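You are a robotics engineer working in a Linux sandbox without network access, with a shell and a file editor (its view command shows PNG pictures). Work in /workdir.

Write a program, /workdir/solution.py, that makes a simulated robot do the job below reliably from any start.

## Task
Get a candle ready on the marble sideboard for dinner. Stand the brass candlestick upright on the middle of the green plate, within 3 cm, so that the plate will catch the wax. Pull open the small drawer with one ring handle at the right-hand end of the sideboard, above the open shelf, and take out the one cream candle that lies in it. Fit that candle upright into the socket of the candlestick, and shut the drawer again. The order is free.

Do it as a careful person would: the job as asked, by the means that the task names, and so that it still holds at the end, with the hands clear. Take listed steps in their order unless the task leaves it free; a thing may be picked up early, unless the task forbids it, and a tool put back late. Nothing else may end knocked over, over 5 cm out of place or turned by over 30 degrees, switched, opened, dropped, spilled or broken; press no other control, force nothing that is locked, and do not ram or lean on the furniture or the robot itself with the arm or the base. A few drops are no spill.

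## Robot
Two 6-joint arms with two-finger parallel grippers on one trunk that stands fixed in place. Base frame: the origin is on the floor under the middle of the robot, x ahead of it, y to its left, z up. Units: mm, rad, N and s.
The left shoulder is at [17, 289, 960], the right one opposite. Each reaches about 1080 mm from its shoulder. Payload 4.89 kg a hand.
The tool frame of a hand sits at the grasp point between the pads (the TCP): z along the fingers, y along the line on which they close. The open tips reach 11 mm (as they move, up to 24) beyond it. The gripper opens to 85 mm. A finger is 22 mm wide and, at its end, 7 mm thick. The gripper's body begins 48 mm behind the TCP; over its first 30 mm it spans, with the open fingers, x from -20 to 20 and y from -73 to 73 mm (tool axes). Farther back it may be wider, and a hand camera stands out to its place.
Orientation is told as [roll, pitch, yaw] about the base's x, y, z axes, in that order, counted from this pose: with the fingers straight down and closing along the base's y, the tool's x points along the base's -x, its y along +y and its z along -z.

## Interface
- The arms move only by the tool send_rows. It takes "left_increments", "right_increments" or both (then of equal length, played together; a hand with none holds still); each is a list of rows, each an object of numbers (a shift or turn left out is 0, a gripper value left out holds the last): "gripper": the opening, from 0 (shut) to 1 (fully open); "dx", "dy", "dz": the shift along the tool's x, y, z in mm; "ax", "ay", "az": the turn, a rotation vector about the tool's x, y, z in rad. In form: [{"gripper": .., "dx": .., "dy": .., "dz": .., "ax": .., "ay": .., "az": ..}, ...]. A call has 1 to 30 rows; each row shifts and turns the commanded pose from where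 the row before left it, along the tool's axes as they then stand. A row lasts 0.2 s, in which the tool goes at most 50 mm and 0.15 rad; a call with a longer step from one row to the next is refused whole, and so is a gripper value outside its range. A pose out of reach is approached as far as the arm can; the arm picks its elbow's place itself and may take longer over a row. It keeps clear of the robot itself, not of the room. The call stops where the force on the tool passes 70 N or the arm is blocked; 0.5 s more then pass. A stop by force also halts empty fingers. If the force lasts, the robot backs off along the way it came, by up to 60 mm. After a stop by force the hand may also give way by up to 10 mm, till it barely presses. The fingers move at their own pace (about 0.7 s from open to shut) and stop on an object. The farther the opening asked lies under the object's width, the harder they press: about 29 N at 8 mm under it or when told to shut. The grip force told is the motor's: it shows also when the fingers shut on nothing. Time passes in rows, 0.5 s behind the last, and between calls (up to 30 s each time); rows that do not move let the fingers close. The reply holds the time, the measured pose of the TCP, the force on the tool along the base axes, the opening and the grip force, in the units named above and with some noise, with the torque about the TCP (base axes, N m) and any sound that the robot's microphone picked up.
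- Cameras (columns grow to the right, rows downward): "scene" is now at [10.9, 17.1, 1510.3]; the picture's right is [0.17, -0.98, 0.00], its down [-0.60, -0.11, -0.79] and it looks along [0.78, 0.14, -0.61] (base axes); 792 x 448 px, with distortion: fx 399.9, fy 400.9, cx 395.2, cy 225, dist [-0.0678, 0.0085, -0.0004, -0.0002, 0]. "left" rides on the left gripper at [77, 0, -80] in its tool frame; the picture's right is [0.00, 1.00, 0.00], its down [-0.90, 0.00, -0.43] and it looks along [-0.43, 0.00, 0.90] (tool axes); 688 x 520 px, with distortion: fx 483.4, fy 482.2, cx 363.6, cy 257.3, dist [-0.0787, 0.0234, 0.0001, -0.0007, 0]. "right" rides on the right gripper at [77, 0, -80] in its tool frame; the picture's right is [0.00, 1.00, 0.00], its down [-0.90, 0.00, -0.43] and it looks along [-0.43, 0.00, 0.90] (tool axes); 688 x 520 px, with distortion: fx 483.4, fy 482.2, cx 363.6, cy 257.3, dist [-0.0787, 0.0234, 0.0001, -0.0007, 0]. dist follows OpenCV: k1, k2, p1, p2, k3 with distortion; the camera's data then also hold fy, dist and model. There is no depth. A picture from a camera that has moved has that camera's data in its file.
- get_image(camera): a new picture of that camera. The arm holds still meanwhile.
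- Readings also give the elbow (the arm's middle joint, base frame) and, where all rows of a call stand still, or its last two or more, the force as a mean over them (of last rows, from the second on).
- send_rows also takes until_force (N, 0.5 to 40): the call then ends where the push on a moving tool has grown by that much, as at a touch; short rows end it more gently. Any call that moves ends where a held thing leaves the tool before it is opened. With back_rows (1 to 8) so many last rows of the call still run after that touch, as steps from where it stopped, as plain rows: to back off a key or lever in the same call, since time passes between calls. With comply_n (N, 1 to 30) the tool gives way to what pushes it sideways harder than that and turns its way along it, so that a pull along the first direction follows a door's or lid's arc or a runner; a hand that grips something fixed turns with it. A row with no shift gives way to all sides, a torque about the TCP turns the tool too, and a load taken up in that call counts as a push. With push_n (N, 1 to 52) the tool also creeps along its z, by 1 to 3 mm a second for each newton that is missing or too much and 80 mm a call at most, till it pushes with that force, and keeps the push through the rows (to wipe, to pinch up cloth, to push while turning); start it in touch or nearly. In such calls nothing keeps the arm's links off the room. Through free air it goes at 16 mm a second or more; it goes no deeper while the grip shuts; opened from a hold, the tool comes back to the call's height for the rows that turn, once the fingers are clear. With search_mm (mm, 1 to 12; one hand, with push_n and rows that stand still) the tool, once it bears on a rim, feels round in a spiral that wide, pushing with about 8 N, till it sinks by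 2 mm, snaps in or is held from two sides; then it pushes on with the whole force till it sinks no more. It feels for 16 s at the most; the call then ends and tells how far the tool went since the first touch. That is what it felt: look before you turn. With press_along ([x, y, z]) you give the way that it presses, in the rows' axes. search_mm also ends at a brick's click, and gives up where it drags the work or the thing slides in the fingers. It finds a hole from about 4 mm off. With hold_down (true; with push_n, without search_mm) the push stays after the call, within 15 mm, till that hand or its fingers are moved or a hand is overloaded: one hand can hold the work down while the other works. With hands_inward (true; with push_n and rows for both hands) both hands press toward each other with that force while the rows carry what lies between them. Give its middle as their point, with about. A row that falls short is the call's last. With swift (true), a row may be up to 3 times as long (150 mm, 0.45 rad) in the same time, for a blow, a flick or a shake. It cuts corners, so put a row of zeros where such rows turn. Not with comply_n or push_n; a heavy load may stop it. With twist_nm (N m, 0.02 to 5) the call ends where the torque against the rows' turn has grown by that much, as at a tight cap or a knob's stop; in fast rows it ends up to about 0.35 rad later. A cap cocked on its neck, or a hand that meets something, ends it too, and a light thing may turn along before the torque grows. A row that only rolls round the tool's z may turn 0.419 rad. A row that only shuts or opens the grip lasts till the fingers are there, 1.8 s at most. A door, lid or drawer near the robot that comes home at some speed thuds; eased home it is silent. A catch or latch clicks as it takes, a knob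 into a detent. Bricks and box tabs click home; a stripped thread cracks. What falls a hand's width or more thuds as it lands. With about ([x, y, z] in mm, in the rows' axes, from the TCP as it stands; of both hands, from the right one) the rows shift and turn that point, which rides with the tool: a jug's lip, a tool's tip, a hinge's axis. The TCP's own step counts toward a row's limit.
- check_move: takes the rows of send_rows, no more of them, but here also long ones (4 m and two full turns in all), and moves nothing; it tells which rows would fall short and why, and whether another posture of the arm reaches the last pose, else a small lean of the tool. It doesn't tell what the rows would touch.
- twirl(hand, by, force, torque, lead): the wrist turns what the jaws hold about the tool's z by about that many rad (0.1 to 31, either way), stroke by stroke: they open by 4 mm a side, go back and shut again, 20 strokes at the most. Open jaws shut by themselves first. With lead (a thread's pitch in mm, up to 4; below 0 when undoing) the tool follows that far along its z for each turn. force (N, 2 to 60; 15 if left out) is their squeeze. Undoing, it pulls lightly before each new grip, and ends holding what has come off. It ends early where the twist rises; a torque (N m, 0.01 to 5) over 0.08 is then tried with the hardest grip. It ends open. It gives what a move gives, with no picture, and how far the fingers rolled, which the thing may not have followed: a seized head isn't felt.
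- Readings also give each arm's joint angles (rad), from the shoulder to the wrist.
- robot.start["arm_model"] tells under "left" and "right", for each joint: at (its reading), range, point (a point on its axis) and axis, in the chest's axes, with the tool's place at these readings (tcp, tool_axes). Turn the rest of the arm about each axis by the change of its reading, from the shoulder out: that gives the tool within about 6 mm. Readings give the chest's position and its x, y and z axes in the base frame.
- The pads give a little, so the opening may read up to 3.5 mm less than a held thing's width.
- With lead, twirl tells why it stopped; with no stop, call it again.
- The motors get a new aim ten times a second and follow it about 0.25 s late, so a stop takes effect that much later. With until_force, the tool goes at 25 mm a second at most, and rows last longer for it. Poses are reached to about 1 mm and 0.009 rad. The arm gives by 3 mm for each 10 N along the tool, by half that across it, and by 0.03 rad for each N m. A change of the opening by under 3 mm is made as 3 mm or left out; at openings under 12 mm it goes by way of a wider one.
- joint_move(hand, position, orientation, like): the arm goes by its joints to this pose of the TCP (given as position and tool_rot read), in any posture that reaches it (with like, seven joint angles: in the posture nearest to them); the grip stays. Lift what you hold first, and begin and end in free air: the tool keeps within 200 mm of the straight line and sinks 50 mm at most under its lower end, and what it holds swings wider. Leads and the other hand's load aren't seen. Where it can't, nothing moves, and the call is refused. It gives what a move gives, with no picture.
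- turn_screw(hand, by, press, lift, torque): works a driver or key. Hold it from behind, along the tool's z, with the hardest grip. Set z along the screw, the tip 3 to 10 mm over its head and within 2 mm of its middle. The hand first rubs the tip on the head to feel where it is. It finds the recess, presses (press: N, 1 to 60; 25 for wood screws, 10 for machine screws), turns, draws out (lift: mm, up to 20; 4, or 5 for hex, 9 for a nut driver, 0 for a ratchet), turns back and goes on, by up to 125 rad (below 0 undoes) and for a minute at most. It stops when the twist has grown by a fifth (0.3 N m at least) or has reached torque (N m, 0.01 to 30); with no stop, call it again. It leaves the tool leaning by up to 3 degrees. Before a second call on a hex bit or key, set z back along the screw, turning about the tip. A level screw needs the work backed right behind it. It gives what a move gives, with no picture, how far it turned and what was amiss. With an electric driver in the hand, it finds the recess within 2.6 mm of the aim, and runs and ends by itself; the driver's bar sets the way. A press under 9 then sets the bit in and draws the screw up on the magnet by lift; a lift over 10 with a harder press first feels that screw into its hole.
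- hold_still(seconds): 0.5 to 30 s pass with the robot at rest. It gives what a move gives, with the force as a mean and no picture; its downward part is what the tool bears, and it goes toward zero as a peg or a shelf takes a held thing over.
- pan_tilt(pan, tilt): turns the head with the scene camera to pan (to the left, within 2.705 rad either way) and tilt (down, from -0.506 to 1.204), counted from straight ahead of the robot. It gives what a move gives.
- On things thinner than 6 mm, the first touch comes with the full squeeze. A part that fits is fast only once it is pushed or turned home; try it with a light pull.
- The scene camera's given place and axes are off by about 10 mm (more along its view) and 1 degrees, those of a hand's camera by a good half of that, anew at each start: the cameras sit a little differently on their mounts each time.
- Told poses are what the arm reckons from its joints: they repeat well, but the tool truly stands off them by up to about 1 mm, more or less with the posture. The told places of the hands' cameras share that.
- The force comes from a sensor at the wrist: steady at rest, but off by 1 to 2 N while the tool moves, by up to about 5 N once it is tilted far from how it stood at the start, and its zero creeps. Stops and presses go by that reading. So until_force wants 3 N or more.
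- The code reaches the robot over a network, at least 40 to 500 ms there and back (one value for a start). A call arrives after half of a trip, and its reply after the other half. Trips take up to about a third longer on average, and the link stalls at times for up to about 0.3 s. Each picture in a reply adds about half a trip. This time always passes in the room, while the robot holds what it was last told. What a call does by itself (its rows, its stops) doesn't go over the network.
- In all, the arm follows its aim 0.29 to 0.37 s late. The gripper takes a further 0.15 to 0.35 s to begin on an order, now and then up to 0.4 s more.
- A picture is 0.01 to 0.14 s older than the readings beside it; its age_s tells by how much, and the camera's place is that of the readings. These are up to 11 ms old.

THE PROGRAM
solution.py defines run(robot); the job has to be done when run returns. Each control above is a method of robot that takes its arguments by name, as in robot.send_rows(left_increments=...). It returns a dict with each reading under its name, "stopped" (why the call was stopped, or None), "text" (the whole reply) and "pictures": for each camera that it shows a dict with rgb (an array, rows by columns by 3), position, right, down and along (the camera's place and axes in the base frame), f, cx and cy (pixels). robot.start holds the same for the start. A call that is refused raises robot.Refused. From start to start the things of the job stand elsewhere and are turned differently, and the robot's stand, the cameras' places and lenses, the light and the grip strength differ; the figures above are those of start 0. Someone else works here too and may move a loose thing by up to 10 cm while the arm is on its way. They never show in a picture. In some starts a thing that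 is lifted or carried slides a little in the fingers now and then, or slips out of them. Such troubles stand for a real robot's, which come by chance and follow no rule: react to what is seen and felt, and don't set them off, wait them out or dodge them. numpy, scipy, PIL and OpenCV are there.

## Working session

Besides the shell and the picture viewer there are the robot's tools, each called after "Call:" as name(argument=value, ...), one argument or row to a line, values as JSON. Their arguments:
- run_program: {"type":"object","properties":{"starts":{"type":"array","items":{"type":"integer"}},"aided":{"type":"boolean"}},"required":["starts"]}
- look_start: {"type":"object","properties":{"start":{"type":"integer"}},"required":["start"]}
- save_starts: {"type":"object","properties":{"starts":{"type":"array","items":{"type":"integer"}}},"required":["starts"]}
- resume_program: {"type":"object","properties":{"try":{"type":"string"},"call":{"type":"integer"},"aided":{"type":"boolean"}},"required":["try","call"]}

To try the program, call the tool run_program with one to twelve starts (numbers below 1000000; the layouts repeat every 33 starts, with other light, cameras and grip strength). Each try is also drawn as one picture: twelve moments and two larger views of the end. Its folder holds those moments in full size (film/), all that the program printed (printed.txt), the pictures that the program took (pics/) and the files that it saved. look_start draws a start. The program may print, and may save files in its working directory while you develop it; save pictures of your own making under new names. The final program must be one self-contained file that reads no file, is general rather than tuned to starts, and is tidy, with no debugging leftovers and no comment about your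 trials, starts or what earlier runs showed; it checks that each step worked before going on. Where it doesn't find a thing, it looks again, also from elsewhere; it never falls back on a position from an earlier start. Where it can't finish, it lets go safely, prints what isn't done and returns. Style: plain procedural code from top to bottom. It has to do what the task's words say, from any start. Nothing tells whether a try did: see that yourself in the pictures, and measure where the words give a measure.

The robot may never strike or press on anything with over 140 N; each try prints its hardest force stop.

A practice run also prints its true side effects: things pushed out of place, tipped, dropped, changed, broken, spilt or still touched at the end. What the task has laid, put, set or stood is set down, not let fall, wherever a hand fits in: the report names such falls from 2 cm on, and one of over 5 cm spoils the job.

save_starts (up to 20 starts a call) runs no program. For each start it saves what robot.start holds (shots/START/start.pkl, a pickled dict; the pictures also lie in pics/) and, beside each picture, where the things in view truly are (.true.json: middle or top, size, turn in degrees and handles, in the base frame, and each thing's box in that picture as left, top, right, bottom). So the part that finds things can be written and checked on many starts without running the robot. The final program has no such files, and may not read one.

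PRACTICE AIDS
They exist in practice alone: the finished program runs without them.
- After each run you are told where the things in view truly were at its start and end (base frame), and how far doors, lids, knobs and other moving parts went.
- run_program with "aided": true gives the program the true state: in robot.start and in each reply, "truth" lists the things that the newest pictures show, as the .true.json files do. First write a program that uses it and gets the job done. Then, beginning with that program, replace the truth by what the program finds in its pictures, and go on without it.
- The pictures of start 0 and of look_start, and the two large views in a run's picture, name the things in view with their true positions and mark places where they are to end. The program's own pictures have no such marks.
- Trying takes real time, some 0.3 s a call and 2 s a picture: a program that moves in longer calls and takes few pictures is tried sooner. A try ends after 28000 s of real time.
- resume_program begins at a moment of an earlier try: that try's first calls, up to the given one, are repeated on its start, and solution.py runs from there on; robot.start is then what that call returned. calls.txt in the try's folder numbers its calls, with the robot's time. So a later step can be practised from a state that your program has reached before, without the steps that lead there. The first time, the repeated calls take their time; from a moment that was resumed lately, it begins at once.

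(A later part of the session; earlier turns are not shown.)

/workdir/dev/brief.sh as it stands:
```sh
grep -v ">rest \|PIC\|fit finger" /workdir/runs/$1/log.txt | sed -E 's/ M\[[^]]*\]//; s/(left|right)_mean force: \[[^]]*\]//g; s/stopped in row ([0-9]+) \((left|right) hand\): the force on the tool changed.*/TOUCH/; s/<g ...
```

```bash
cd /workdir; ls; sh dev/brief.sh 023_start158 200 | grep -n shut_drawer -A2 | head -80; python3 dev/summ.py '023_*'
```

```text
dev
pics
runs
shots
solution.py
start0
108:113 shut_drawer>travel t231 r [340.1, -126.1, 980.2] F[0.6, 0.2, 0.3] op0.0/21.9  
109:114 shut_drawer>move t237 r [339.4, -126.0, 860.5] F[0.7, 0.4, 0.8] op0.0/21.5 {'until_force': 8} 
110:115 shut_drawer t253 r [725.8, -126.5, 847.5] F[-5.4, 1.1, 2.1] op0.0/18.7 {'until_force': 25} 
111:116 shut_drawer>move t260 r [736.7, -126.3, 847.5] F[-2.2, 1.2, 2.1] op0.0/18.4 {'until_force': 15} TOUCH
112:117 shut_drawer>shift>move t261 r [676.9, -126.6, 877.6] F[-1.2, 2.1, 1.5] op0.0/21.7  
113:118 shut_drawer>travel t263 r [706.1, -127.1, 968.4] F[-0.7, 1.6, 1.7] op0.0/22.6  
114:119 shut_drawer>move t268 r [706.7, -127.2, 848.4] F[-1.1, 1.8, 2.2] op0.0/21.9 {'until_force': 8} 
115:120 shut_drawer t274 r [727.5, -126.7, 847.6] F[-1.4, 1.5, 1.6] op0.0/21.6 {'until_force': 25} 
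116:121 shut_drawer>move t280 r [736.7, -127.1, 847.7] F[-3.0, 1.6, 2.0] op0.0/18.0 {'until_force': 15} TOUCH
117:122 shut_drawer>shift>move t282 r [676.8, -127.8, 876.9] F[-1.2, 1.8, 1.8] op0.0/22.2  
118:123 shut_drawer>travel t283 r [706.6, -127.6, 968.1] F[-1.0, 1.4, 1.6] op0.0/22.4  
119:124 shut_drawer>move t289 r [706.6, -127.1, 847.9] F[-1.8, 1.7, 2.5] op0.0/22.8 {'until_force': 8} 
120:125 shut_drawer t295 r [727.4, -127.3, 846.9] F[-1.7, 1.8, 1.7] op0.0/22.2 {'until_force': 25} 
121:126 shut_drawer>move t301 r [736.8, -127.0, 846.6] F[-2.8, 1.8, 2.0] op0.0/22.5 {'until_force': 15} TOUCH
122:127 shut_drawer>shift>move t303 r [677.1, -126.4, 876.4] F[-1.9, 2.0, 1.7] op0.0/21.4  
123-   # cpu 24.66
023_start123 sticks 1 rings 1 candles 1 F (12, '120shut_drawer>move') # cpu 30.53
    slab:100,83 plate:66,100,100,77,91,91 clear_stick:95,8,27,89,85,11,8,91,82,78,93,96,93,88,97,83,88 ring:81,89,90 candle:57,56,97,97,100 butt:94,94,94,94,92,92,92,92 fitted:98
    o[-1.36 -4.57 42.95][0.36 0.77] o[-0.26 0.42 7.71][-0.09 -0.3 ] n0:32 n0:32
023_start124 sticks 1 rings 1 candles 1 F (10, '28stand_stick>carry_stick>move') # cpu 25.35
    slab:100,100 plate:97,100,76,91,92 clear_stick:95,9,0,91,85,81,93,89,93,97,89,83,87 ring:83,88,89 candle:51,53,99,99,100 butt:92,93,93,93,92,92,92,92 fitted:100
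    o[-2.69 -2.96 43.61][0.26 1.12] o[-0.49 0.96 9.64][-0.21 -0.21] n0:32 n0:32
023_start127 sticks 1 rings 1 candles 1 F (9, '123shut_drawer>move') # cpu 28.43
    slab:100,81 plate:94,100,100,76,90,91 clear_stick:97,10,0,92,87,14,0,93,85,78,92,88,92,91,88,84,86 ring:80,89,88 candle:50,54,99,99,100 butt:93,93,93,93,83,83,83,83 fitted:63
    o[-3.25 1.79 42.96][0.47 0.47] o[0.21 2.18 7.2 ][ 0.04 -0.09] n0:32 n0:32
023_start128 sticks 1 rings 1 candles 1 F (11, '74open_drawer') # cpu 29.76
    slab:100,81 plate:69,100,100,68,89,89 clear_stick:69,52,42,95,87,13,0,92,86,79,92,98,94,97,91,82,85 ring:78,90,88 candle:56,60,99,99,100 butt:96,96,96,96,91,91,91,91 fitted:65
    # EARLY 28.1 o[-0.83 -2.26 45.32][0.45 0.55] o[ 0.19 -0.37 8.54][ 0.03 -0.01] n0:29 n0:29
023_start129 sticks 1 rings 1 candles 1 F (9, '109shut_drawer>move') # cpu 24.61
    slab:100,100 plate:93,100,77,90,90 clear_stick:99,11,0,92,82,72,91,87,93,88,91,76,86 ring:82,91,86 candle:56,55,97,97,100 butt:69,71,70,78,79,79,79,79 fitted:75
    o[-2.55 -3.77 43.04][0.72 0.82] o[-0.55 -1.68 8.7 ][-0.04 0.11] n0:32 n0:32
023_start131 sticks 1 rings 1 candles 1 F (10, '116shut_drawer>move') # cpu 30.89
    slab:100,84 plate:62,100,77,90,92 clear_stick:73,8,6,95,89,82,92,88,91,88,91,80,88 ring:81,88,85 candle:64,64,98,97,100 butt:95,96,95,96,98,97,98,97 fitted:56
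    o[ 0.45 -1.42 44.73][0.36 0.61] o[0.8 1.08 6.42][-0.17 -0.07] n0:32 n0:32
023_start132 sticks 1 rings 1 candles 1 F (8, '28stand_stick>carry_stick>move') # cpu 24.29
    slab:100,100 plate:97,99,77,84,80 clear_stick:90,97,97,88,89,80,85,94,94,93,91,86,77 ring:80,85,86 candle:59,59,99,99,100 butt:90,90,90,90,92,92,92,92 fitted:98
    o[ 0.44 -3.34 45.26][0.31 0.09] o[0.8 0.2 7.94][ 0.23 -0.1 ] n0:32 n0:32
023_start145 sticks 1 rings 1 candles 3 F (11, '122shut_drawer>move') # cpu 25.23
    slab:99,98 plate:54,100,77,90,90 clear_stick:84,93,83,82,92,94,92,92,91,82,86 ring:77,89,85 candle:51,52,98,99,100,55,56,99,99,100 butt:94,94,94,94,90,90,90,90 fitted:64
    
     STOP 64 fit_candle>take_candle stopped in row 5 (right hand): the held thing left the tool; the commanded pose is now the measured one
     o[-1.72 -2.38 42.06][0.76 0.47] o[ 0.13 -0.59 7.72][-0.24 0.08] n0:30 n0:30
023_start150 sticks 1 rings 1 candles 1 F (10, '25stand_stick>carry_stick>move') # cpu 25.09
    slab:100,100 plate:56,99,78,86,87 clear_stick:92,74,85,83,85,97,96,95,99,89,80 ring:78,89,83 candle:55,56,99,99,100 butt:90,90,90,90,84,85,69,85 fitted:89
    o[-5.07 2.32 45.09][ 0.37 -0.51] o[-0.19 -0.28 8.41][ 0.22 -0.09] n0:32 n0:32
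023_start152 sticks 1 rings 1 candles 1 F (12, '59open_drawer') # cpu 27.08
    slab:100,94 plate:83,100,86,89,89 clear_stick:97,34,32,88,82,79,93,92,93,93,89,86,88 ring:80,90,86 candle:56,56,99,99,100 butt:93,93,94,93,82,82,82,82 fitted:84
    # EARLY 21.0 o[-3.46 1.73 45.24][0.59 0.52] o[-0.6 1.12 7.88][ 0.13 -0.05] n0:32 n0:32
023_start154 sticks 1 rings 1 candles 1 F (14, '114shut_drawer>move') # cpu 31.88
    slab:100,78 plate:90,100,99,77,92,91 clear_stick:96,64,73,85,82,76,90,95,93,88,91,81,81 ring:82,86,84 candle:59,56,97,97,99 butt:95,95,95,95,96,96,96,96 fitted:65
    o[ 1.72 -3.43 43.61][0.16 0.4 ] o[ 1.48 -0.83 7.79][ 0.16 -0.17] n0:32 n0:32
023_start158 sticks 1 rings 1 candles 1 F (17, '50open_drawer>set_fingers') # cpu 24.66
    slab:98,92 plate:81,100,77,91 clear_stick:95,49,49,94,66,67,92,90,95,96,83,79 ring:82,88 candle:56,57,98,98,100 butt:88,88,88,88,79,79,79,79 fitted:100
    o[-4.19 -1.96 47.73][0.26 0.49] o[-2.87 -0.08 9.54][ 0.17 -0.16] n0:32 n0:32
```

```bash
cd /workdir; cat dev/p4_task.py
```

```text
# ---------------------------------------------------------------- looking round

def by_nearness(bot, place):
    return sorted(SIDE, key=lambda hand: length(place - bot.base[hand]))


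def survey(bot):
    """Find the sideboard, the plate and the candlestick: from the head first, then more exactly by a hand."""
    for hand in ("right", "left"):
        adjust_camera(bot, hand, bot.robot.start["pictures"][hand])
        park(bot, hand)
    earlier = make_view(bot.robot.start["pictures"]["scene"])
    for view in head_views(bot):
        if bot.board is not None or see_sideboard(bot, view):
            plate_seen = bot.plate is not None or see_plate(bot, view) or see_plate(bot, earlier)
            stick_seen = bot.stick is not None or see_stick(bot, view) or see_stick(bot, earlier)
            if plate_seen and stick_seen:
                bot.clutter = 0.
                break
    if bot.board is None:
        raise Trouble("the sideboard is not to be seen")
    corner, ahead = on_board(bot, 0, -30, 880), heading_of(bot.board[1][:, 0])
    for hand in by_nearness(bot, corner):
        seen = any(see_corner(bot, view) for view in views_of(bot, hand, corner, (40, 50, 30), (430, 370, 500), ahead))
        park(bot, hand)
        if seen:
            break
    else:
        raise Trouble("the drawer is not to be seen")
    for thing in ("plate", "stick"):
        if getattr(bot, thing) is None:
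            park(bot, find(bot, thing, list(SIDE)))
    bot.clutter = 0.


# ---------------------------------------------------------------- the candlestick

def stick_grips(bot, hand, foot):
    """The tool axes in which the hand can come to the stem of the candlestick at foot and lift it, the better ones first."""
    p, ahead = foot + STICK_STEM * UP, heading_of(foot - bot.base[hand]) - SIDE[hand] * .13
    return [R for R in (hand_axes(ahead + deg(a), deg(22)) for a in (0, 10, -10, 20, -20, 35, -35, 50, -50))
            if line_clearance(bot, hand, [(p - 130 * R[:, 2], R), (p, R), (p + 56 * UP, R)], ("stick", "plate")) > 5]


def next_carry(bot):
    """The hand that carries the candlestick and where to: the plate or, if it can't reach, where the other hand can."""
    takers = [hand for hand in by_nearness(bot, bot.stick) if stick_grips(bot, hand, bot.stick)]
    for hand in takers:
        if stick_grips(bot, hand, bot.plate):
            return hand, bot.plate
    places = [on_board(bot, u, v) for u, v in product(range(80, 300, 30), range(-100, 700, 30))]
    for place in sorted(places, key=lambda p: length(p - bot.base["left"]) + length(p - bot.base["right"])):
        if takers and length(place - bot.plate) > 190 and all(stick_grips(bot, hand, place) for hand in SIDE):
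            return takers[0], place
    raise Trouble("the candlestick can't be brought to the plate")


def back_away(bot, hand):
    """Open the fingers and, if they are at the candlestick or over it, draw them off."""
    set_fingers(bot, hand, WIDE_OPEN)
    bot.load[hand] = NO_LOAD
    bot.way_back.pop(hand, None)
    p, R = bot.aim[hand]
    if length(flat(p - bot.stick)) < 100:
        follow(bot, hand, [(p - 55 * unit(flat(R[:, 2])), R), (p - 130 * R[:, 2], R)], step=25)


def take_stick(bot, hand, R):
    """Close the hand on the stem, looking at each stage whether it still stands where it did."""
    foot = bot.stick
    p = foot + STICK_STEM * UP
    if travel(bot, hand, p - 130 * R[:, 2], R, width=WIDE_OPEN):
        return False
    for back, options in ((60, {}), (0, {"until_force": 6})):
        if not see_stick(bot, look(bot, hand)) or length(bot.stick - foot) > 25 or move(
                bot, hand, bot.stick + STICK_STEM * UP - back * R[:, 2], step=20, **options):
            move(bot, hand, p - 130 * R[:, 2])
            return False
    rest(bot)
    if 15 < set_fingers(bot, hand, 0) < 36:
        bot.way_back[hand] = []
        return True
    back_away(bot, hand)
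    return False


def lower_stick(bot, hand, goal):
    """Lower the candlestick over goal until it touches. Returns how much too early it did."""
    move(bot, hand, flat(goal) + bot.aim[hand][0][2] * UP, step=10)
    rest(bot)
    move(bot, hand, flat(goal) + (TOP + STICK_STEM - 12) * UP, step=4, until_force=4)
    rest(bot)
    return pose(bot, hand)[0][2] - goal[2] - STICK_STEM


def set_stick_down(bot, hand, goal):
    """Set the candlestick on goal. If it has slid and swivelled in the fingers, it touches early, on the edge of
    its foot. It is then eased upright in a loose grip, from a little farther back, since it settles ahead of the hand."""
    early = lower_stick(bot, hand, goal)
    held = opening(bot, hand) > 15
    if held and early > 6:
        log('EARLY', early)
        goal = goal - .4 * min(early, 30) * unit(flat(bot.aim[hand][1][:, 2]))
        shift(bot, hand, 8 * UP, step=4)
        lower_stick(bot, hand, goal)
        set_fingers(bot, hand, 35)
        move(bot, hand, goal + STICK_STEM * UP, step=3)
    return held


def carry_stick(bot, hand, goal):
    """Carry the candlestick low to goal; the other hand looks whether the plate is still there. True if it was set down."""
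    height, onto_plate = (TOP + STICK_STEM + 56) * UP, goal is bot.plate
    stopped = move(bot, hand, flat(bot.aim[hand][0]) + height, step=10)
    for _ in range(3):
        grips = stick_grips(bot, hand, goal)
        stopped = stopped or not grips or move(bot, hand, flat(goal) + height, grips[0], step=25, spin=.07)
        note_stick(bot, pose(bot, hand)[0] - STICK_STEM * UP)
        if stopped or not onto_plate or not any(see_plate(bot, view) for view in views_of(bot, OTHER[hand], goal + 30 * UP)):
            break
        if length(bot.plate - goal) < 25:
            break
        goal = bot.plate
        park(bot, OTHER[hand])
    if stopped:
        goal = flat(pose(bot, hand)[0]) + goal[2] * UP
    set_down = opening(bot, hand) > 15 and set_stick_down(bot, hand, goal)
    note_stick(bot, goal)
    back_away(bot, hand)
    return set_down


def stand_stick(bot, tolerance):
    """Bring the candlestick onto the middle of the plate, until it has been set down and a close look shows it there."""
    set_down, misses = True, 0
    for attempt in range(10):
        eye = find(bot, "plate", by_nearness(bot, bot.plate))
        if not see_stick(bot, look(bot, eye)):
            park(bot, eye)
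            find(bot, "stick", by_nearness(bot, bot.stick))
        for hand in SIDE:
            park(bot, hand)
        if set_down and length(flat(bot.stick - bot.plate)) < min(tolerance + 1.5 * attempt, 20):
            return
        hand, goal = next_carry(bot)
        grips = stick_grips(bot, hand, bot.stick)
        if take_stick(bot, hand, grips[misses % len(grips)]):
            set_down, misses = carry_stick(bot, hand, goal), 0
        else:
            misses += 1
        park(bot, hand)
    raise Trouble("the candlestick would not come to stand on the middle of the plate")


# ---------------------------------------------------------------- the drawer

def drawer_axes(bot, out):
    """The hand gets steeper as the drawer comes out, so that the wrist keeps clear of the trunk."""
    return hand_axes(heading_of(bot.board[1][:, 0]), deg(np.interp(out, [0, DRAWER_PULL], [30, 75])))


def push_pose(bot, out, above=0.):
    """The shut fingertips on the drawer's front, beside the ring."""
    R = drawer_axes(bot, out)
    return on_board(bot, -out, 70, 835 + above) - 24 * R[:, 2], R


def pull_pose(bot, out):
    """The fingers on the sides of the ring, swung up toward the robot."""
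    R = drawer_axes(bot, out)
    return on_board(bot, -25 - out, 0, RING_HEIGHT + 17.5) - 14 * R[:, 2], R


def drawer_hand(bot, pose_at):
    for hand in by_nearness(bot, bot.board[0]):
        if line_clearance(bot, hand, [pose_at(bot, out) for out in range(40, 411, 37)], ("drawer",)) > 0:
            return hand
    raise Trouble("the drawer is out of reach")


def look_at_ring(bot, hand):
    """Bring the open hand before the shut drawer. Returns the middle of the ring, or None."""
    U, R = bot.board[1][:, 0], drawer_axes(bot, 0)
    for back, above in ((70, 30), (110, 60)):
        if not travel(bot, hand, on_board(bot, 0, 0, RING_HEIGHT + above) - back * U, R, width=WIDE_OPEN):
            ring = see_ring(look(bot, hand), bot.board)
            if ring is not None:
                return ring
    return None


def open_drawer(bot):
    """Take the ring by its sides, swing it up and pull; if it is lost on the way, shut the drawer and begin anew."""
    hand = drawer_hand(bot, pull_pose)
    for _ in range(4):
        ring = look_at_ring(bot, hand)
        if ring is None:
            break
        note_board(bot, ring, bot.board[1])
        U, R = bot.board[1][:, 0], drawer_axes(bot, 0)
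        grip = on_board(bot, -13, 0, RING_HEIGHT + 6)
        follow(bot, hand, [(grip - 17 * U - 3 * UP, R), (grip, R)], step=15, width=75)
        if not 50 < set_fingers(bot, hand, 40) < 62:
            move(bot, hand, grip - 60 * U + 25 * UP, width=WIDE_OPEN, step=15)
            continue
        swing = [(grip + 25 * (UP * (1 - np.cos(a)) - U * np.sin(a)), R) for a in deg([15, 30, 45, 60, 75])]
        bot.drawer_out = DRAWER_PULL
        stopped = follow(bot, hand, swing, step=10) or follow(
            bot, hand, [pull_pose(bot, out) for out in np.linspace(0, DRAWER_PULL, 29)[1:]])
        pulled = not stopped and opening(bot, hand) > 50
        set_fingers(bot, hand, 75)
        shift(bot, hand, 160 * UP if pulled else 200 * UP - 60 * bot.aim[hand][1][:, 2])
        if pulled:
            return park(bot, hand)
        shut_drawer(bot)
    raise Trouble("the drawer could not be pulled open by its ring")


def shut_drawer(bot):
    """Ease the drawer home with the fingertips, until its ring hangs where it did."""
    hand, U = drawer_hand(bot, push_pose), bot.board[1][:, 0]
    for _ in range(3):
        out = bot.drawer_out + 25
        if travel(bot, hand, *push_pose(bot, out, 120), width=0) or move(bot, hand, *push_pose(bot, out), step=8, until_force=8):
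            shift(bot, hand, 100 * UP)
            bot.drawer_out = min(bot.drawer_out + 15, 400.)
            continue
        if not follow(bot, hand, [push_pose(bot, t) for t in np.linspace(out, 8, 27)], until_force=25):
            move(bot, hand, *push_pose(bot, -18), step=.6, until_force=15)
        p, R = pose(bot, hand)
        bot.drawer_out = max(0., SLAB_FRONT - (p + 24 * R[:, 2] - bot.board[0]) @ U)
        shift(bot, hand, 30 * UP - 60 * U, step=20)
        if bot.drawer_out < 5:
            ring = look_at_ring(bot, hand)
            if ring is not None and (ring - bot.board[0]) @ U > -3:
                bot.drawer_out = 0.
                return park(bot, hand)
            bot.drawer_out = DRAWER_PULL
    raise Trouble("the drawer would not shut")


# ---------------------------------------------------------------- the candle

def socket_axes(bot, hand):
    """Tool axes in which the hand can lower the candle into the socket and draw back, with play to spare if it can; or None."""
    p = bot.stick + (STICK_HEIGHT + CANDLE_MIDDLE) * UP
    for (play, room), a in product(((6, 15), (3, 0)), (30, 40, 20, 50, 60, -40, -50, -30, -60, -20, 70, -70, 10, 0, -10)):
        heading = heading_of(bot.stick - bot.base[hand]) + SIDE[hand] * deg(a)
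        R, flatter, steeper = (hand_axes(heading, deg(15 + by)) @ np.diag([-1., -1., 1.]) for by in (0, -play, play))
        way = [(p + 70 * UP, R), (p, flatter), (p, steeper), (p - 35 * UP, R), (p - 35 * UP - 130 * R[:, 2], R)]
        if line_clearance(bot, hand, way, ("stick",)) > room:
            return R
    return None


def candle_grip(candle):
    """The tool pose on the middle of the lying candle, with the hand's camera toward the wick."""
    butt, axis = candle[0], candle[1][:, 2]
    across = unit(np.cross(UP, axis))
    R = hand_axes(heading_of(-axis), deg(75) + np.arcsin(axis[2]))
    return butt + CANDLE_MIDDLE * axis + 16 * np.cross(axis, across), R


def way_out(bot, candle, p, R):
    """Tool poses that lift the candle clear; in the drawer its wick end is raised and it is drawn from under the marble."""
    butt, axis = candle[0], candle[1][:, 2]
    way = [(p + 12 * UP, R)]
    if butt[2] < TOP:
        Q = turn(unit(np.cross(axis, UP)) * max(0., deg(16) - np.arcsin(axis[2])))
        raised = butt + 12 * UP + Q @ (p - butt) + 15 * axis
        draw = max(0., (butt - bot.board[0]) @ bot.board[1][:, 0] + 42)
        way += [(raised, Q @ R), (raised + draw * Q @ axis, Q @ R)]
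    return way + [(way[-1][0] + 130 * UP, way[-1][1])]


def find_candle(bot):
    """The pose of the candle: in the open drawer or, if it has slipped on the way, on the marble."""
    for see, place in ((see_candle_in_drawer, on_board(bot, 270 - bot.drawer_out, 0, DRAWER_FLOOR + CANDLE_RADIUS)),
                       (see_candle_on_top, flat(bot.stick) + (TOP + CANDLE_RADIUS) * UP)):
        for hand in by_nearness(bot, place):
            for view in views_of(bot, hand, place, (60, 50, 70), (480, 420, 560), heading_of(bot.board[1][:, 0])):
                candle, quality = see(bot, view, place)
                if quality > .6:
                    return candle
            park(bot, hand)
    raise Trouble("the candle is not to be seen")


def candle_hand(bot, candle):
    """A hand that can both take the candle and lower it into the socket; the other one is drawn back."""
    p, R = candle_grip(candle)
    way = [(p + 95 * UP, R), (p + 25 * UP, R)] + way_out(bot, candle, p, R)[2:]
    for hand in by_nearness(bot, p):
        park(bot, OTHER[hand])
        if socket_axes(bot, hand) is not None and line_clearance(bot, hand, way, ("drawer", "plate")) > 0:
            return hand
    raise Trouble("the candle can't be brought to the candlestick")


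def take_candle(bot, hand, candle):
    """Grip the lying candle and lift it clear. Returns its pose in the hand, or None."""
    p, R = candle_grip(candle)
    if travel(bot, hand, p + 95 * UP + 20 * candle[1][:, 2], R, width=50):
        return None
    seen, quality = fit([look(bot, hand)], pale, candle_outline, candle, (2, 2, 2, .7, .7, 0), (12, 6, 3, 2.5))
    if quality < .55:
        return None
    p, R = candle_grip(seen)
    move(bot, hand, p + 15 * UP, R, step=20)
    rest(bot)
    if move(bot, hand, p - 14 * UP, step=3, until_force=4):
        rest(bot)
        shift(bot, hand, 4.5 * UP)
    if pose(bot, hand)[0][2] < p[2] + 6 and 18 < set_fingers(bot, hand, 0) < 30:
        held = compose(inverse(pose(bot, hand)), seen)
        way = way_out(bot, seen, *bot.aim[hand])
        if not (follow(bot, hand, way[:-1], step=12, spin=.05) or move(bot, hand, *way[-1], step=25)) and opening(bot, hand) > 18:
            bot.load[hand] = np.array([[*(held[0] + s * held[1][:, 2]), 18] for s in np.linspace(0, CANDLE_LENGTH, 13)])
            bot.way_back[hand] = way[::-1]
            return held
        if opening(bot, hand) > 18:
            bot.way_back[hand] = way[:1]
            let_go(bot)
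            return None
    set_fingers(bot, hand, 50)
    shift(bot, hand, 110 * UP)
    return None


def socket_views(bot, eye, unclear):
    """Two views of the socket from sides well apart, both set so that they show it at its noted place.
    Views like the unclear ones are taken less readily."""
    rim = bot.stick + STICK_HEIGHT * UP
    poses = view_poses(bot, eye, rim + 30 * UP, (10, 20, 35), (250, 300, 360, 430, 500, 570))
    sights = np.array([sight for _, _, sight in poses]).reshape(-1, 3)
    behind = rim + unit(sights)[:, None] * np.linspace(0, 600, 25)[:, None]
    before_urn = post_distance(behind, *bot.things["urns"][0]).min(1) < 25
    blur = np.linalg.norm(sights, axis=1) * (1 - unit(sights)[:, 2]) * (1 + .6 * before_urn)
    for view in unclear:
        blur *= 1 + (unit(sights) @ view.axes[:, 2] > np.cos(deg(12)))
    ways = unit(flat(sights))
    worth = (np.abs(np.cross(ways[:, None], ways)[..., 2]) + .02) / np.hypot(blur[:, None], blur)
    untried, found = np.ones(len(poses), bool), []
    for _ in range(5):
        if len(found) == 2 or not untried.any():
            break
        if found:
            i = (worth[found[0][0]] * untried).argmax()
        else:
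            pair = np.unravel_index((worth * np.outer(untried, untried)).argmax(), worth.shape)
            i = min(pair, key=lambda k: length(poses[k][0] - pose(bot, eye)[0]))
        untried &= unit(sights) @ unit(sights[i]) < np.cos(deg(8))
        if not travel(bot, eye, *poses[i][:2], width=WIDE_OPEN):
            view = look(bot, eye)
            seen = fit_stick(bot, view, bot.stick)
            if seen is not None:
                found.append((i, view, seen[0] + STICK_HEIGHT * seen[1][:, 2]))
    if found:
        rim = np.average([top for _, _, top in found], 0, [blur[i] ** -4 for i, _, _ in found])
        note_stick(bot, flat(rim) + bot.stick[2] * UP)
    return [corrected(view, (top, np.eye(3)), (bot.stick + STICK_HEIGHT * UP, np.eye(3))) for _, view, top in found]


def hold_over_socket(bot, hand, held, gap):
    """Turn the held candle upright over the socket and bring its butt gently down to gap above the rim."""
    now = compose(pose(bot, hand), held)
    R = turn_between(now[1][:, 2], UP) @ bot.aim[hand][1]
    rim = bot.stick + STICK_HEIGHT * UP
    height = max(now[0][2] - rim[2], gap)
    shift(bot, hand, (rim[2] + height - now[0][2]) * UP, step=5)
    move(bot, hand, rim + height * UP - R @ held[0], R, step=10, spin=.04)
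    if height > gap + 1 and shift(bot, hand, (gap - height) * UP, step=4, until_force=5):
        shift(bot, hand, gap * UP, step=5)


def lower_into_socket(bot, hand, held, doubtful):
    """Lower the candle gently; where it meets the rim, try a little to either side along doubtful. True once it is home."""
    rim = bot.stick + STICK_HEIGHT * UP
    for nudge in (0, 1.2, -1.2):
        steer(bot, hand, held[0], rim + 3 * UP + nudge * doubtful)
        depth = 0.
        for push in (4, 10):
            touched = shift(bot, hand, (depth - SOCKET_DEPTH - 12) * UP, step=2, until_force=push)
            rest(bot)
            depth = rim[2] - compose(pose(bot, hand), held)[0][2]
            log('nudge', nudge, 'depth', depth, compose(pose(bot, hand), held)[0] - rim, touched and touched[:20])
            if opening(bot, hand) < 18:
                return False
            if depth < 4 or not touched:
                break
        if touched and depth > SOCKET_DEPTH - 8:
            return True
        shift(bot, hand, (max(depth, 0) + 3.5) * UP, step=5)
        if abs(depth) > 4:
            break
    shift(bot, hand, 5 * UP, step=5)
    return False


def insert_candle(bot, hand, held):
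    """Carry the candle over the socket, line it up by the other hand's camera and lower it in. False if it is lost."""
    eye, over_socket, unclear = OTHER[hand], False, []
    for _ in range(14):
        if not over_socket:
            R = socket_axes(bot, hand)
            over_socket = R is not None and not travel(bot, hand, bot.stick + (STICK_HEIGHT + 45) * UP - R @ held[0], R, 30, .1)
        if opening(bot, hand) < 18:
            return False
        views = socket_views(bot, eye, unclear) if over_socket else []
        if not views:
            park(bot, find(bot, "stick", [eye]))
            over_socket = False
            continue
        seen = see_held_candle(views, pose(bot, hand), held)
        if seen is None:
            unclear += views
            shift(bot, hand, 10 * UP, step=5)
            continue
        held = compose(inverse(pose(bot, hand)), seen)
        log('candle over socket', seen[0] - bot.stick - STICK_HEIGHT * UP, np.degrees(seen[1][:2, 2]), 'held', held[0], held[1][:, 2])
        if length(seen[0] - bot.stick - (STICK_HEIGHT + 8) * UP) > 8 or seen[1][2, 2] < np.cos(deg(1.5)):
            hold_over_socket(bot, hand, held, 8)
            continue
        hold_over_socket(bot, hand, held, 4)
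        if lower_into_socket(bot, hand, held, unit(sum(unit(flat(bot.stick - view.at)) for view in views))):
            return True
    park(bot, eye)
    raise Trouble("the candle would not go into the socket")


def candle_stands(bot, view, least):
    """Whether the view shows at least so much of the outline of a candle that stands upright in the socket."""
    stick = fit_stick(bot, view, bot.stick)
    if stick is None:
        return False
    home = compose(stick, ((STICK_HEIGHT - SOCKET_DEPTH) * UP, np.eye(3)))
    seen, quality = fit([view], pale, fitted_outline, home, (1, 1, 2, 1.5, 1.5, 0))
    return quality > least and length(seen[0] - home[0]) < 6 and abs(seen[1][:, 2] @ view.axes[:, 0]) < np.sin(deg(5))


def fit_candle(bot):
    """Fetch the candle and fit it; if it slips from the fingers, find it and take it again."""
    for _ in range(12):
        candle = find_candle(bot)
        hand = candle_hand(bot, candle)
        held = take_candle(bot, hand, candle)
        if held is None:
            continue
        felt_home = insert_candle(bot, hand, held)
        back_away(bot, hand)
        note_candle(bot, True)
        park(bot, hand)
        views = views_of(bot, OTHER[hand], bot.stick + (STICK_HEIGHT + 30) * UP, (10, 20, 35), (360, 430, 500, 570))
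        note_candle(bot, any(candle_stands(bot, view, .4 if felt_home else .6) for view in views))
        park(bot, OTHER[hand])
        if bot.candle_fitted:
            return
    raise Trouble("the candle could not be taken and fitted")


# ---------------------------------------------------------------- the job

def let_go(bot):
    """Set down whatever a hand holds, where it came from or under it, and lift the open hand off it."""
    for hand, way in list(bot.way_back.items()):
        if way:
            travel(bot, hand, *way[0], step=30, spin=.1) or follow(bot, hand, way, step=12, spin=.05, until_force=8)
        shift(bot, hand, -60 * UP, step=4, until_force=4)
        if way:
            set_fingers(bot, hand, 50)
            shift(bot, hand, 130 * UP)
        back_away(bot, hand)


def run(robot):
    bot = connect(robot)
    to_do = ["stand the candlestick on the plate", "open the drawer", "fit the candle", "shut the drawer"]
    try:
        survey(bot)
        stand_stick(bot, tolerance=8.)
        to_do.pop(0)
        open_drawer(bot)
        to_do.pop(0)
        fit_candle(bot)
        to_do.pop(0)
        shut_drawer(bot)
        to_do = ["make sure that the candlestick is still on the middle of the plate"]
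        stand_stick(bot, tolerance=17.)
    except (Trouble, robot.Refused) as trouble:
        let_go(bot)
        print(f"Stopped, as {trouble}. Not done: {'; '.join(to_do)}.")
        return
    print("The candle stands ready on the plate and the drawer is shut.")
```

```bash
cd /workdir; ls runs/023_start158; cat runs/023_start158/printed.txt | tail -30; sh dev/brief.sh 023_start158 200 | sed -n 40,62p; cat dev/p3_find.py
```

```text
calls.txt
film
film.png
log.txt
p004.pkl
p007.pkl
p011.pkl
p013.pkl
p017.pkl
p021.pkl
p024.pkl
p032.pkl
p042.pkl
p044.pkl
p048.pkl
p058.pkl
p061.pkl
p075.pkl
p078.pkl
p084.pkl
p087.pkl
p111.pkl
pics
printed.txt
solution.py
Stopped, as the drawer would not shut. Not done: shut the drawer.
50 open_drawer>set_fingers t103 r [740.1, -196.1, 840.3] F[-16.1, 0.5, 4.8] op55.6/27.4   
51 open_drawer t104 r [718.7, -196.0, 854.0] F[-8.4, 4.7, -4.3] op55.6/27.9  
52 open_drawer t111 r [345.2, -195.9, 865.4] F[4.1, 9.0, 2.5] op55.6/28.3  
53 open_drawer>set_fingers t113 r [345.1, -195.9, 865.3] F[0.3, 0.4, 0.9] op75.2/0.0   
54 open_drawer>shift>move t114 r [344.4, -197.9, 1023.4] F[-0.1, 0.3, 0.4] op75.2/0.1  
55 open_drawer>park>travel t116 r [343.7, -421.6, 1116.4] F[-0.3, 0.2, 0.1] op85.2/0.0  
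56 fit_candle>find_candle>views_of>travel t119 r [486.0, -197.0, 1148.2] F[0.1, 0.2, 0.8] op85.2/0.0  
   # fit candle 0.56 [ 488.76 -233.91  806.87] err 
   # fit candle 0.58 [ 488.11 -233.43  807.2 ] err 
   # fit candle 0.98 [ 824.02 -234.26  804.65] err 
   # fit candle 0.98 [ 824.93 -234.33  803.77] err 
59 fit_candle>take_candle>travel t124 r [646.1, -234.8, 914.6] F[0.7, -0.1, 0.5] op50.0/0.0  
   # fit candle 1.0 [ 827.06 -234.86  803.53] err 
62 fit_candle>take_candle>move t127 r [667.6, -235.2, 834.0] F[0.0, 0.4, 0.8] op50.0/0.0  
64 fit_candle>take_candle>move t130 r [668.1, -235.2, 817.8] F[0.0, 0.0, 1.7] op50.0/0.1 {'until_force': 4} TOUCH
66 fit_candle>take_candle>shift>move t132 r [667.9, -235.2, 822.0] F[-0.2, 0.4, 1.2] op50.0/0.1  
67 fit_candle>take_candle>set_fingers t135 r [667.9, -235.2, 822.2] F[-0.2, 0.6, 1.3] op23.6/27.9   
68 fit_candle>take_candle t139 r [556.5, -235.7, 907.2] F[0.4, 0.3, -1.1] op23.6/27.9  
69 fit_candle>take_candle>move t141 r [555.6, -235.7, 1037.9] F[0.0, -0.2, -1.6] op23.6/27.7  
70 fit_candle>insert_candle>travel t148 r [799.4, -163.0, 1323.3] F[-2.0, 2.3, -0.4] op23.6/27.8  
71 fit_candle>insert_candle>travel t151 r [865.9, -178.2, 1293.4] F[-3.7, 3.5, -1.0] op23.6/28.0  
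72 fit_candle>insert_candle>socket_views>travel t159 l [858.4, 34.1, 1200.9] F[0.6, 2.4, 0.1] op84.8/0.2  
73 fit_candle>insert_candle>socket_views>travel t160 l [868.9, -30.2, 1176.6] F[0.9, 2.1, 0.4] op84.8/0.0  


# ---------------------------------------------------------------- looking

def adjust_camera(bot, hand, picture):
    """Set a hand's camera true by its wide open fingers, if the picture shows them better than any before."""
    if opening(bot, hand) > WIDE_OPEN - 1 and bot.mount_quality[hand] < .93:
        mount, quality = camera_mount(picture)
        if quality > bot.mount_quality[hand]:
            bot.mount[hand], bot.mount_quality[hand] = mount, quality


def look(bot, camera):
    rest(bot)
    picture = bot.robot.get_image(camera=camera)["pictures"][camera]
    if camera in SIDE:
        adjust_camera(bot, camera, picture)
    return make_view(picture, bot.mount.get(camera))


def view_poses(bot, hand, target, pitches, distances, ahead=None):
    """Free tool poses from which the hand's camera sees target, the better ones first, each with its line of sight."""
    ahead = heading_of(target - bot.base[hand]) if ahead is None else ahead
    choices = sorted(product(range(-100, 101, 10), enumerate(pitches), enumerate(distances)),
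                     key=lambda c: abs(c[0]) / 30 + .6 * c[1][0] + c[2][0])
    places, axes = map(np.array, zip(*[camera_pose(target, ahead + deg(a), deg(pitch), distance)
                                       for a, (_, pitch), (_, distance) in choices]))
    sights = target - places - axes @ CAMERA_AT
    rays = target - sights[:, None] * np.linspace(.25, 1, 16)[:, None]
    balls, radii = arm_balls(bot, OTHER[hand], joints(bot, OTHER[hand]))
    open_sight = (np.linalg.norm(rays[:, :, None] - balls[0], axis=-1) - radii).min((1, 2)) > 15
    for urn in bot.things["urns"]:
        open_sight &= post_distance(rays, *urn).min(1) > 0
    usable = open_sight & (clearance(bot, hand, joints_for(bot, hand, places, axes)) > 35)
    return list(zip(places[usable], axes[usable], sights[usable]))


def views_of(bot, hand, target, pitches=(50, 35, 65, 20), distances=(350, 430, 520, 620), ahead=None):
    """Up to three views of target by a hand's camera, each from another side; the arm goes there as they are asked for."""
    tried = []
    for p, R, sight in view_poses(bot, hand, target, pitches, distances, ahead):
        if len(tried) < 3 and all(unit(sight) @ other < np.cos(deg(18)) for other in tried):
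            tried.append(unit(sight))
            if not travel(bot, hand, p, R, width=WIDE_OPEN):
                yield look(bot, hand)


def head_views(bot):
    """Views by the head's camera: as it stands, then turned to either side."""
    yield look(bot, "scene")
    pan = bot.robot.start["head pan, tilt"][0]
    for by, tilt in ((.3, .55), (-.3, .55), (0, .45), (.7, .6), (-.7, .6), (0, .65)):
        bot.now.update(bot.robot.pan_tilt(pan=pan + by, tilt=tilt))
        yield look(bot, "scene")


# ---------------------------------------------------------------- finding the things

def on_board(bot, inward, leftward, height=TOP):
    """A place given from the ring of the shut drawer: into the sideboard, along it to the left, and above the floor."""
    return bot.board[0] + bot.board[1] @ [inward, leftward, height]


def note_board(bot, p, R):
    bot.board = flat(p), axes_at(heading_of(R[:, 0]))
    bot.things["urns"] = [(on_board(bot, *urn), *size) for urn in URNS for size in ((75, TOP, 1100), (150, 1100, 1380))]


def note_stick(bot, foot):
    bot.stick = foot
    bot.things["stick"] = [(foot, 55, TOP, foot[2] + 25), (foot, 28, TOP, foot[2] + STICK_HEIGHT)]
    if bot.candle_fitted:
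        bot.things["stick"].append((foot, 22, TOP, foot[2] + STICK_HEIGHT - SOCKET_DEPTH + CANDLE_LENGTH))


def note_candle(bot, fitted):
    bot.candle_fitted = fitted
    note_stick(bot, bot.stick)


def see_sideboard(bot, view):
    """Find the right front corner of the marble anywhere in the view."""
    ahead = heading_of(view.axes[:, 2])
    poses = [(flat(view.at) + 750 * level(ahead), axes_at(ahead + deg(a))) for a in range(-60, 61, 4)]
    rough = search([view], pale, slab_outline, poses, grid((level(ahead), 450, 25), (level(ahead + np.pi / 2), 800, 25)), 25)
    seen, quality = fit([view], pale, slab_outline, rough, (30, 30, 0, 1, 1, 4), (16, 8, 4, 2.5))
    if quality > .8:
        note_board(bot, *seen)
    return quality > .8


def see_corner(bot, view):
    """Correct the sideboard's place by a hand's view of the marble's corner with the drawer's ring under it."""
    p, R = bot.board
    poses = [(p, R @ axes_at(deg(a))) for a in range(-4, 5, 2)]
    rough = search([view], pale, slab_outline, poses, grid((R[:, 0], 72, 8), (R[:, 1], 72, 8)), 8)
    seen, quality = fit([view], pale, slab_outline, rough, (15, 15, 0, 0, 0, 3), (12, 6, 3, 2.5))
    ring = see_ring(view, seen) if quality > .5 else None
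    if ring is not None:
        note_board(bot, ring, seen[1])
    return ring is not None


def see_ring(view, board):
    """The middle of the drawer's ring, if it hangs near the place where it does when the drawer is shut."""
    p, R = board
    shifts = grid((R[:, 0], 24, 3), (R[:, 1], 24, 2), (UP, 6, 3))
    rough = search([view], bright, ring_outline, [(p + RING_HEIGHT * UP, R)], shifts, 2.5)
    (p, _), quality = fit([view], bright, ring_outline, rough, (6, 6, 2, 0, 0, 0), (5, 3, 2.5))
    return p if quality > .55 else None


def clear_of_urns(bot, p):
    return all(length(flat(p - on_board(bot, *urn))) > 100 for urn in URNS)


def places_on_top(bot, view):
    """Places 70 mm apart on the marble that the view shows, and finer steps round them."""
    places = [on_board(bot, u, v) for u, v in product(range(20, 450, 70), range(-170, 1000, 70))]
    poses = [(p, np.eye(3)) for p in places if clear_of_urns(bot, p) and length(flat(p - view.at)) > 70
             and in_picture(view, p + np.outer((0, 70), UP), -60).any()]
    return poses, grid(*[(way, 35, 5) for way in bot.board[1].T[:2]])


def see_plate(bot, view):
    """Find the plate on the marble."""
    poses, shifts = places_on_top(bot, view)
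    if not poses:
        return False
    rough = search([view], green, plate_outline, poses, shifts, 8)
    (p, _), quality = fit([view], green, plate_outline, rough, (10, 10, 2, 0, 0, 0))
    found = quality * in_picture(view, plate_outline(view, p, np.eye(3))[0]).mean() > .45
    if found:
        bot.plate = flat(p) + (TOP + PLATE_FLOOR) * UP
        bot.things["plate"] = [(bot.plate, PLATE_RADIUS, TOP, TOP + PLATE_RIM)]
    return found


def stances(bot, p):
    """The poses in which the candlestick may stand with its stem over p: upright or, on the plate's rim, leaning."""
    away = np.inf if bot.plate is None else length(flat(p - bot.plate))
    if not 12 < away < PLATE_RADIUS + FOOT_RADIUS:
        return [(flat(p) + (TOP + PLATE_FLOOR * (away < PLATE_RADIUS)) * UP, np.eye(3))]
    return [(flat(p - STICK_STEM * R[:, 2]) + (TOP + PLATE_FLOOR + FOOT_RADIUS * length(R[:2, 2])) * UP, R)
            for R in (turn(unit(np.cross(UP, bot.plate - p)) * deg(lean)) for lean in range(-12, 13, 2))]


def fit_stick(bot, view, p):
    """The pose of the candlestick near p as the view shows it, or None."""
    X, Y, _ = np.eye(3)
    rough = search([view], brass, stick_outline, stances(bot, p), grid((X, 16, 2), (Y, 16, 2), (UP, 4, 2)), 2)
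    seen, quality = fit([view], brass, clear_stick_outline, rough, (5, 5, 3, .5, .5, 0), (9, 8, 4, 2.5))
    in_sight = in_picture(view, clear_stick_outline(view, *seen)[0]).sum() / len(stick_outline(view, *seen)[0])
    return seen if quality > .55 and in_sight > .35 and clear_of_urns(bot, seen[0]) else None


def see_stick(bot, view):
    """Find the candlestick on the marble or on the plate."""
    poses, shifts = places_on_top(bot, view)
    seen = fit_stick(bot, view, search([view], brass, stick_outline, poses, shifts, 4)[0]) if poses else None
    if seen is None and bot.stick is not None:
        seen = fit_stick(bot, view, bot.stick)
    if seen is not None:
        foot = seen[0] + STICK_STEM * (seen[1][:, 2] - UP)
        possible = stances(bot, foot)
        note_stick(bot, possible[0][0] if len(possible) == 1 else foot)
    return seen is not None


def likely_places(bot, thing, see):
    """Where to look for a thing: where it was last seen, where the head sees it now, and along the whole top."""
    if getattr(bot, thing) is not None:
        yield getattr(bot, thing)
    if any(see(bot, view) for view in head_views(bot)):
        yield getattr(bot, thing)
    for leftward in (50, 350, 650):
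        yield on_board(bot, 180, leftward)


def find(bot, thing, hands):
    """Look closely for the "plate" or the "stick". Returns the hand that saw it, which stays where it is."""
    see = {"plate": see_plate, "stick": see_stick}[thing]
    for place in likely_places(bot, thing, see):
        for hand in hands:
            if any(see(bot, view) for view in views_of(bot, hand, place + 40 * UP)):
                return hand
            park(bot, hand)
    raise Trouble(f"the {thing} is not to be seen standing on the sideboard")


def fit_candle_ends(views, outline, rough, slack):
    """Fit the candle's sides, find its ends along them, and fit it again."""
    seen, _ = fit(views, pale, outline, rough, slack)
    seen = search(views, pale, outline, [seen], grid((seen[1][:, 2], 60, 1)), 1.5)
    return fit(views, pale, outline, seen, slack, (4, 2.5, 2.5))


def fit_lying_candle(view, middle, R, reach):
    """The pose and quality of the candle's best fit, whichever way it points, within reach of middle in the plane of R."""
    poses = [(middle - CANDLE_LENGTH / 2 * R @ level(a), axes_along(R @ level(a))) for a in deg(range(0, 180, 3))]
    p, axes = search([view], pale, candle_outline, poses, grid((R[:, 0], reach[0], 12), (R[:, 1], reach[1], 8)), 8)
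    middle, fits = p + CANDLE_LENGTH / 2 * axes[:, 2], []
    for way in (axes[:, 2], -axes[:, 2]):
        ways = [turn(R[:, 2] * deg(a)) @ way for a in range(-3, 4)]
        poses = [(middle - CANDLE_LENGTH / 2 * w, axes_along(w)) for w in ways]
        rough = search([view], pale, candle_outline, poses, grid((way, 90, 6), (np.cross(R[:, 2], way), 8, 2)), 2)
        fits.append(fit_candle_ends([view], candle_outline, rough, (2, 2, 2, .7, .7, 0)))
    return max(fits, key=lambda found: found[1])


def see_candle_in_drawer(bot, view, place):
    """The pose and quality of the candle on the drawer's floor round place; near the front, it may also lean on that."""
    R = bot.board[1]
    (butt, axes), quality = lying = fit_lying_candle(view, place, R, (96, 152))
    near_front = (butt + CANDLE_LENGTH / 2 * axes[:, 2] - place) @ R[:, 0] < -50
    if quality > (.87 if near_front else .6):
        return lying
    leaning = fit_lying_candle(view, place + R @ [-110, 0, 50], R @ turn([0, deg(16), 0]), (48, 152))
    return leaning if leaning[1] > .6 else lying


def see_candle_on_top(bot, view, place):
    return fit_lying_candle(view, place, bot.board[1], (300, 400))


def see_held_candle(views, tool, held):
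    """The pose of the candle in a hand at the pose tool. It may have slid and swivelled since it sat there at held."""
    p, R = compose(tool, held)
    across = tool[1][:, 1]
    grip = p + (tool[0] - p) @ R[:, 2] * R[:, 2]
    poses = [(grip + Q @ (p - grip), Q @ R) for Q in [turn(across * deg(a)) for a in range(-15, 16)]]
    shifts = grid((R[:, 2], 30, 10), (across, 10, 2), (np.cross(R[:, 2], across), 9, 3))
    roughs = [search(views, pale, butt_outline, poses, shifts, gap) for gap in (.8, 3)]
    fits = [fit_candle_ends(views, butt_outline, rough, (3, 3, 3, 1.5, 1.5, 0)) for rough in roughs]
    seen, quality = max(fits, key=lambda found: found[1])
    return seen if quality > .6 else None
```

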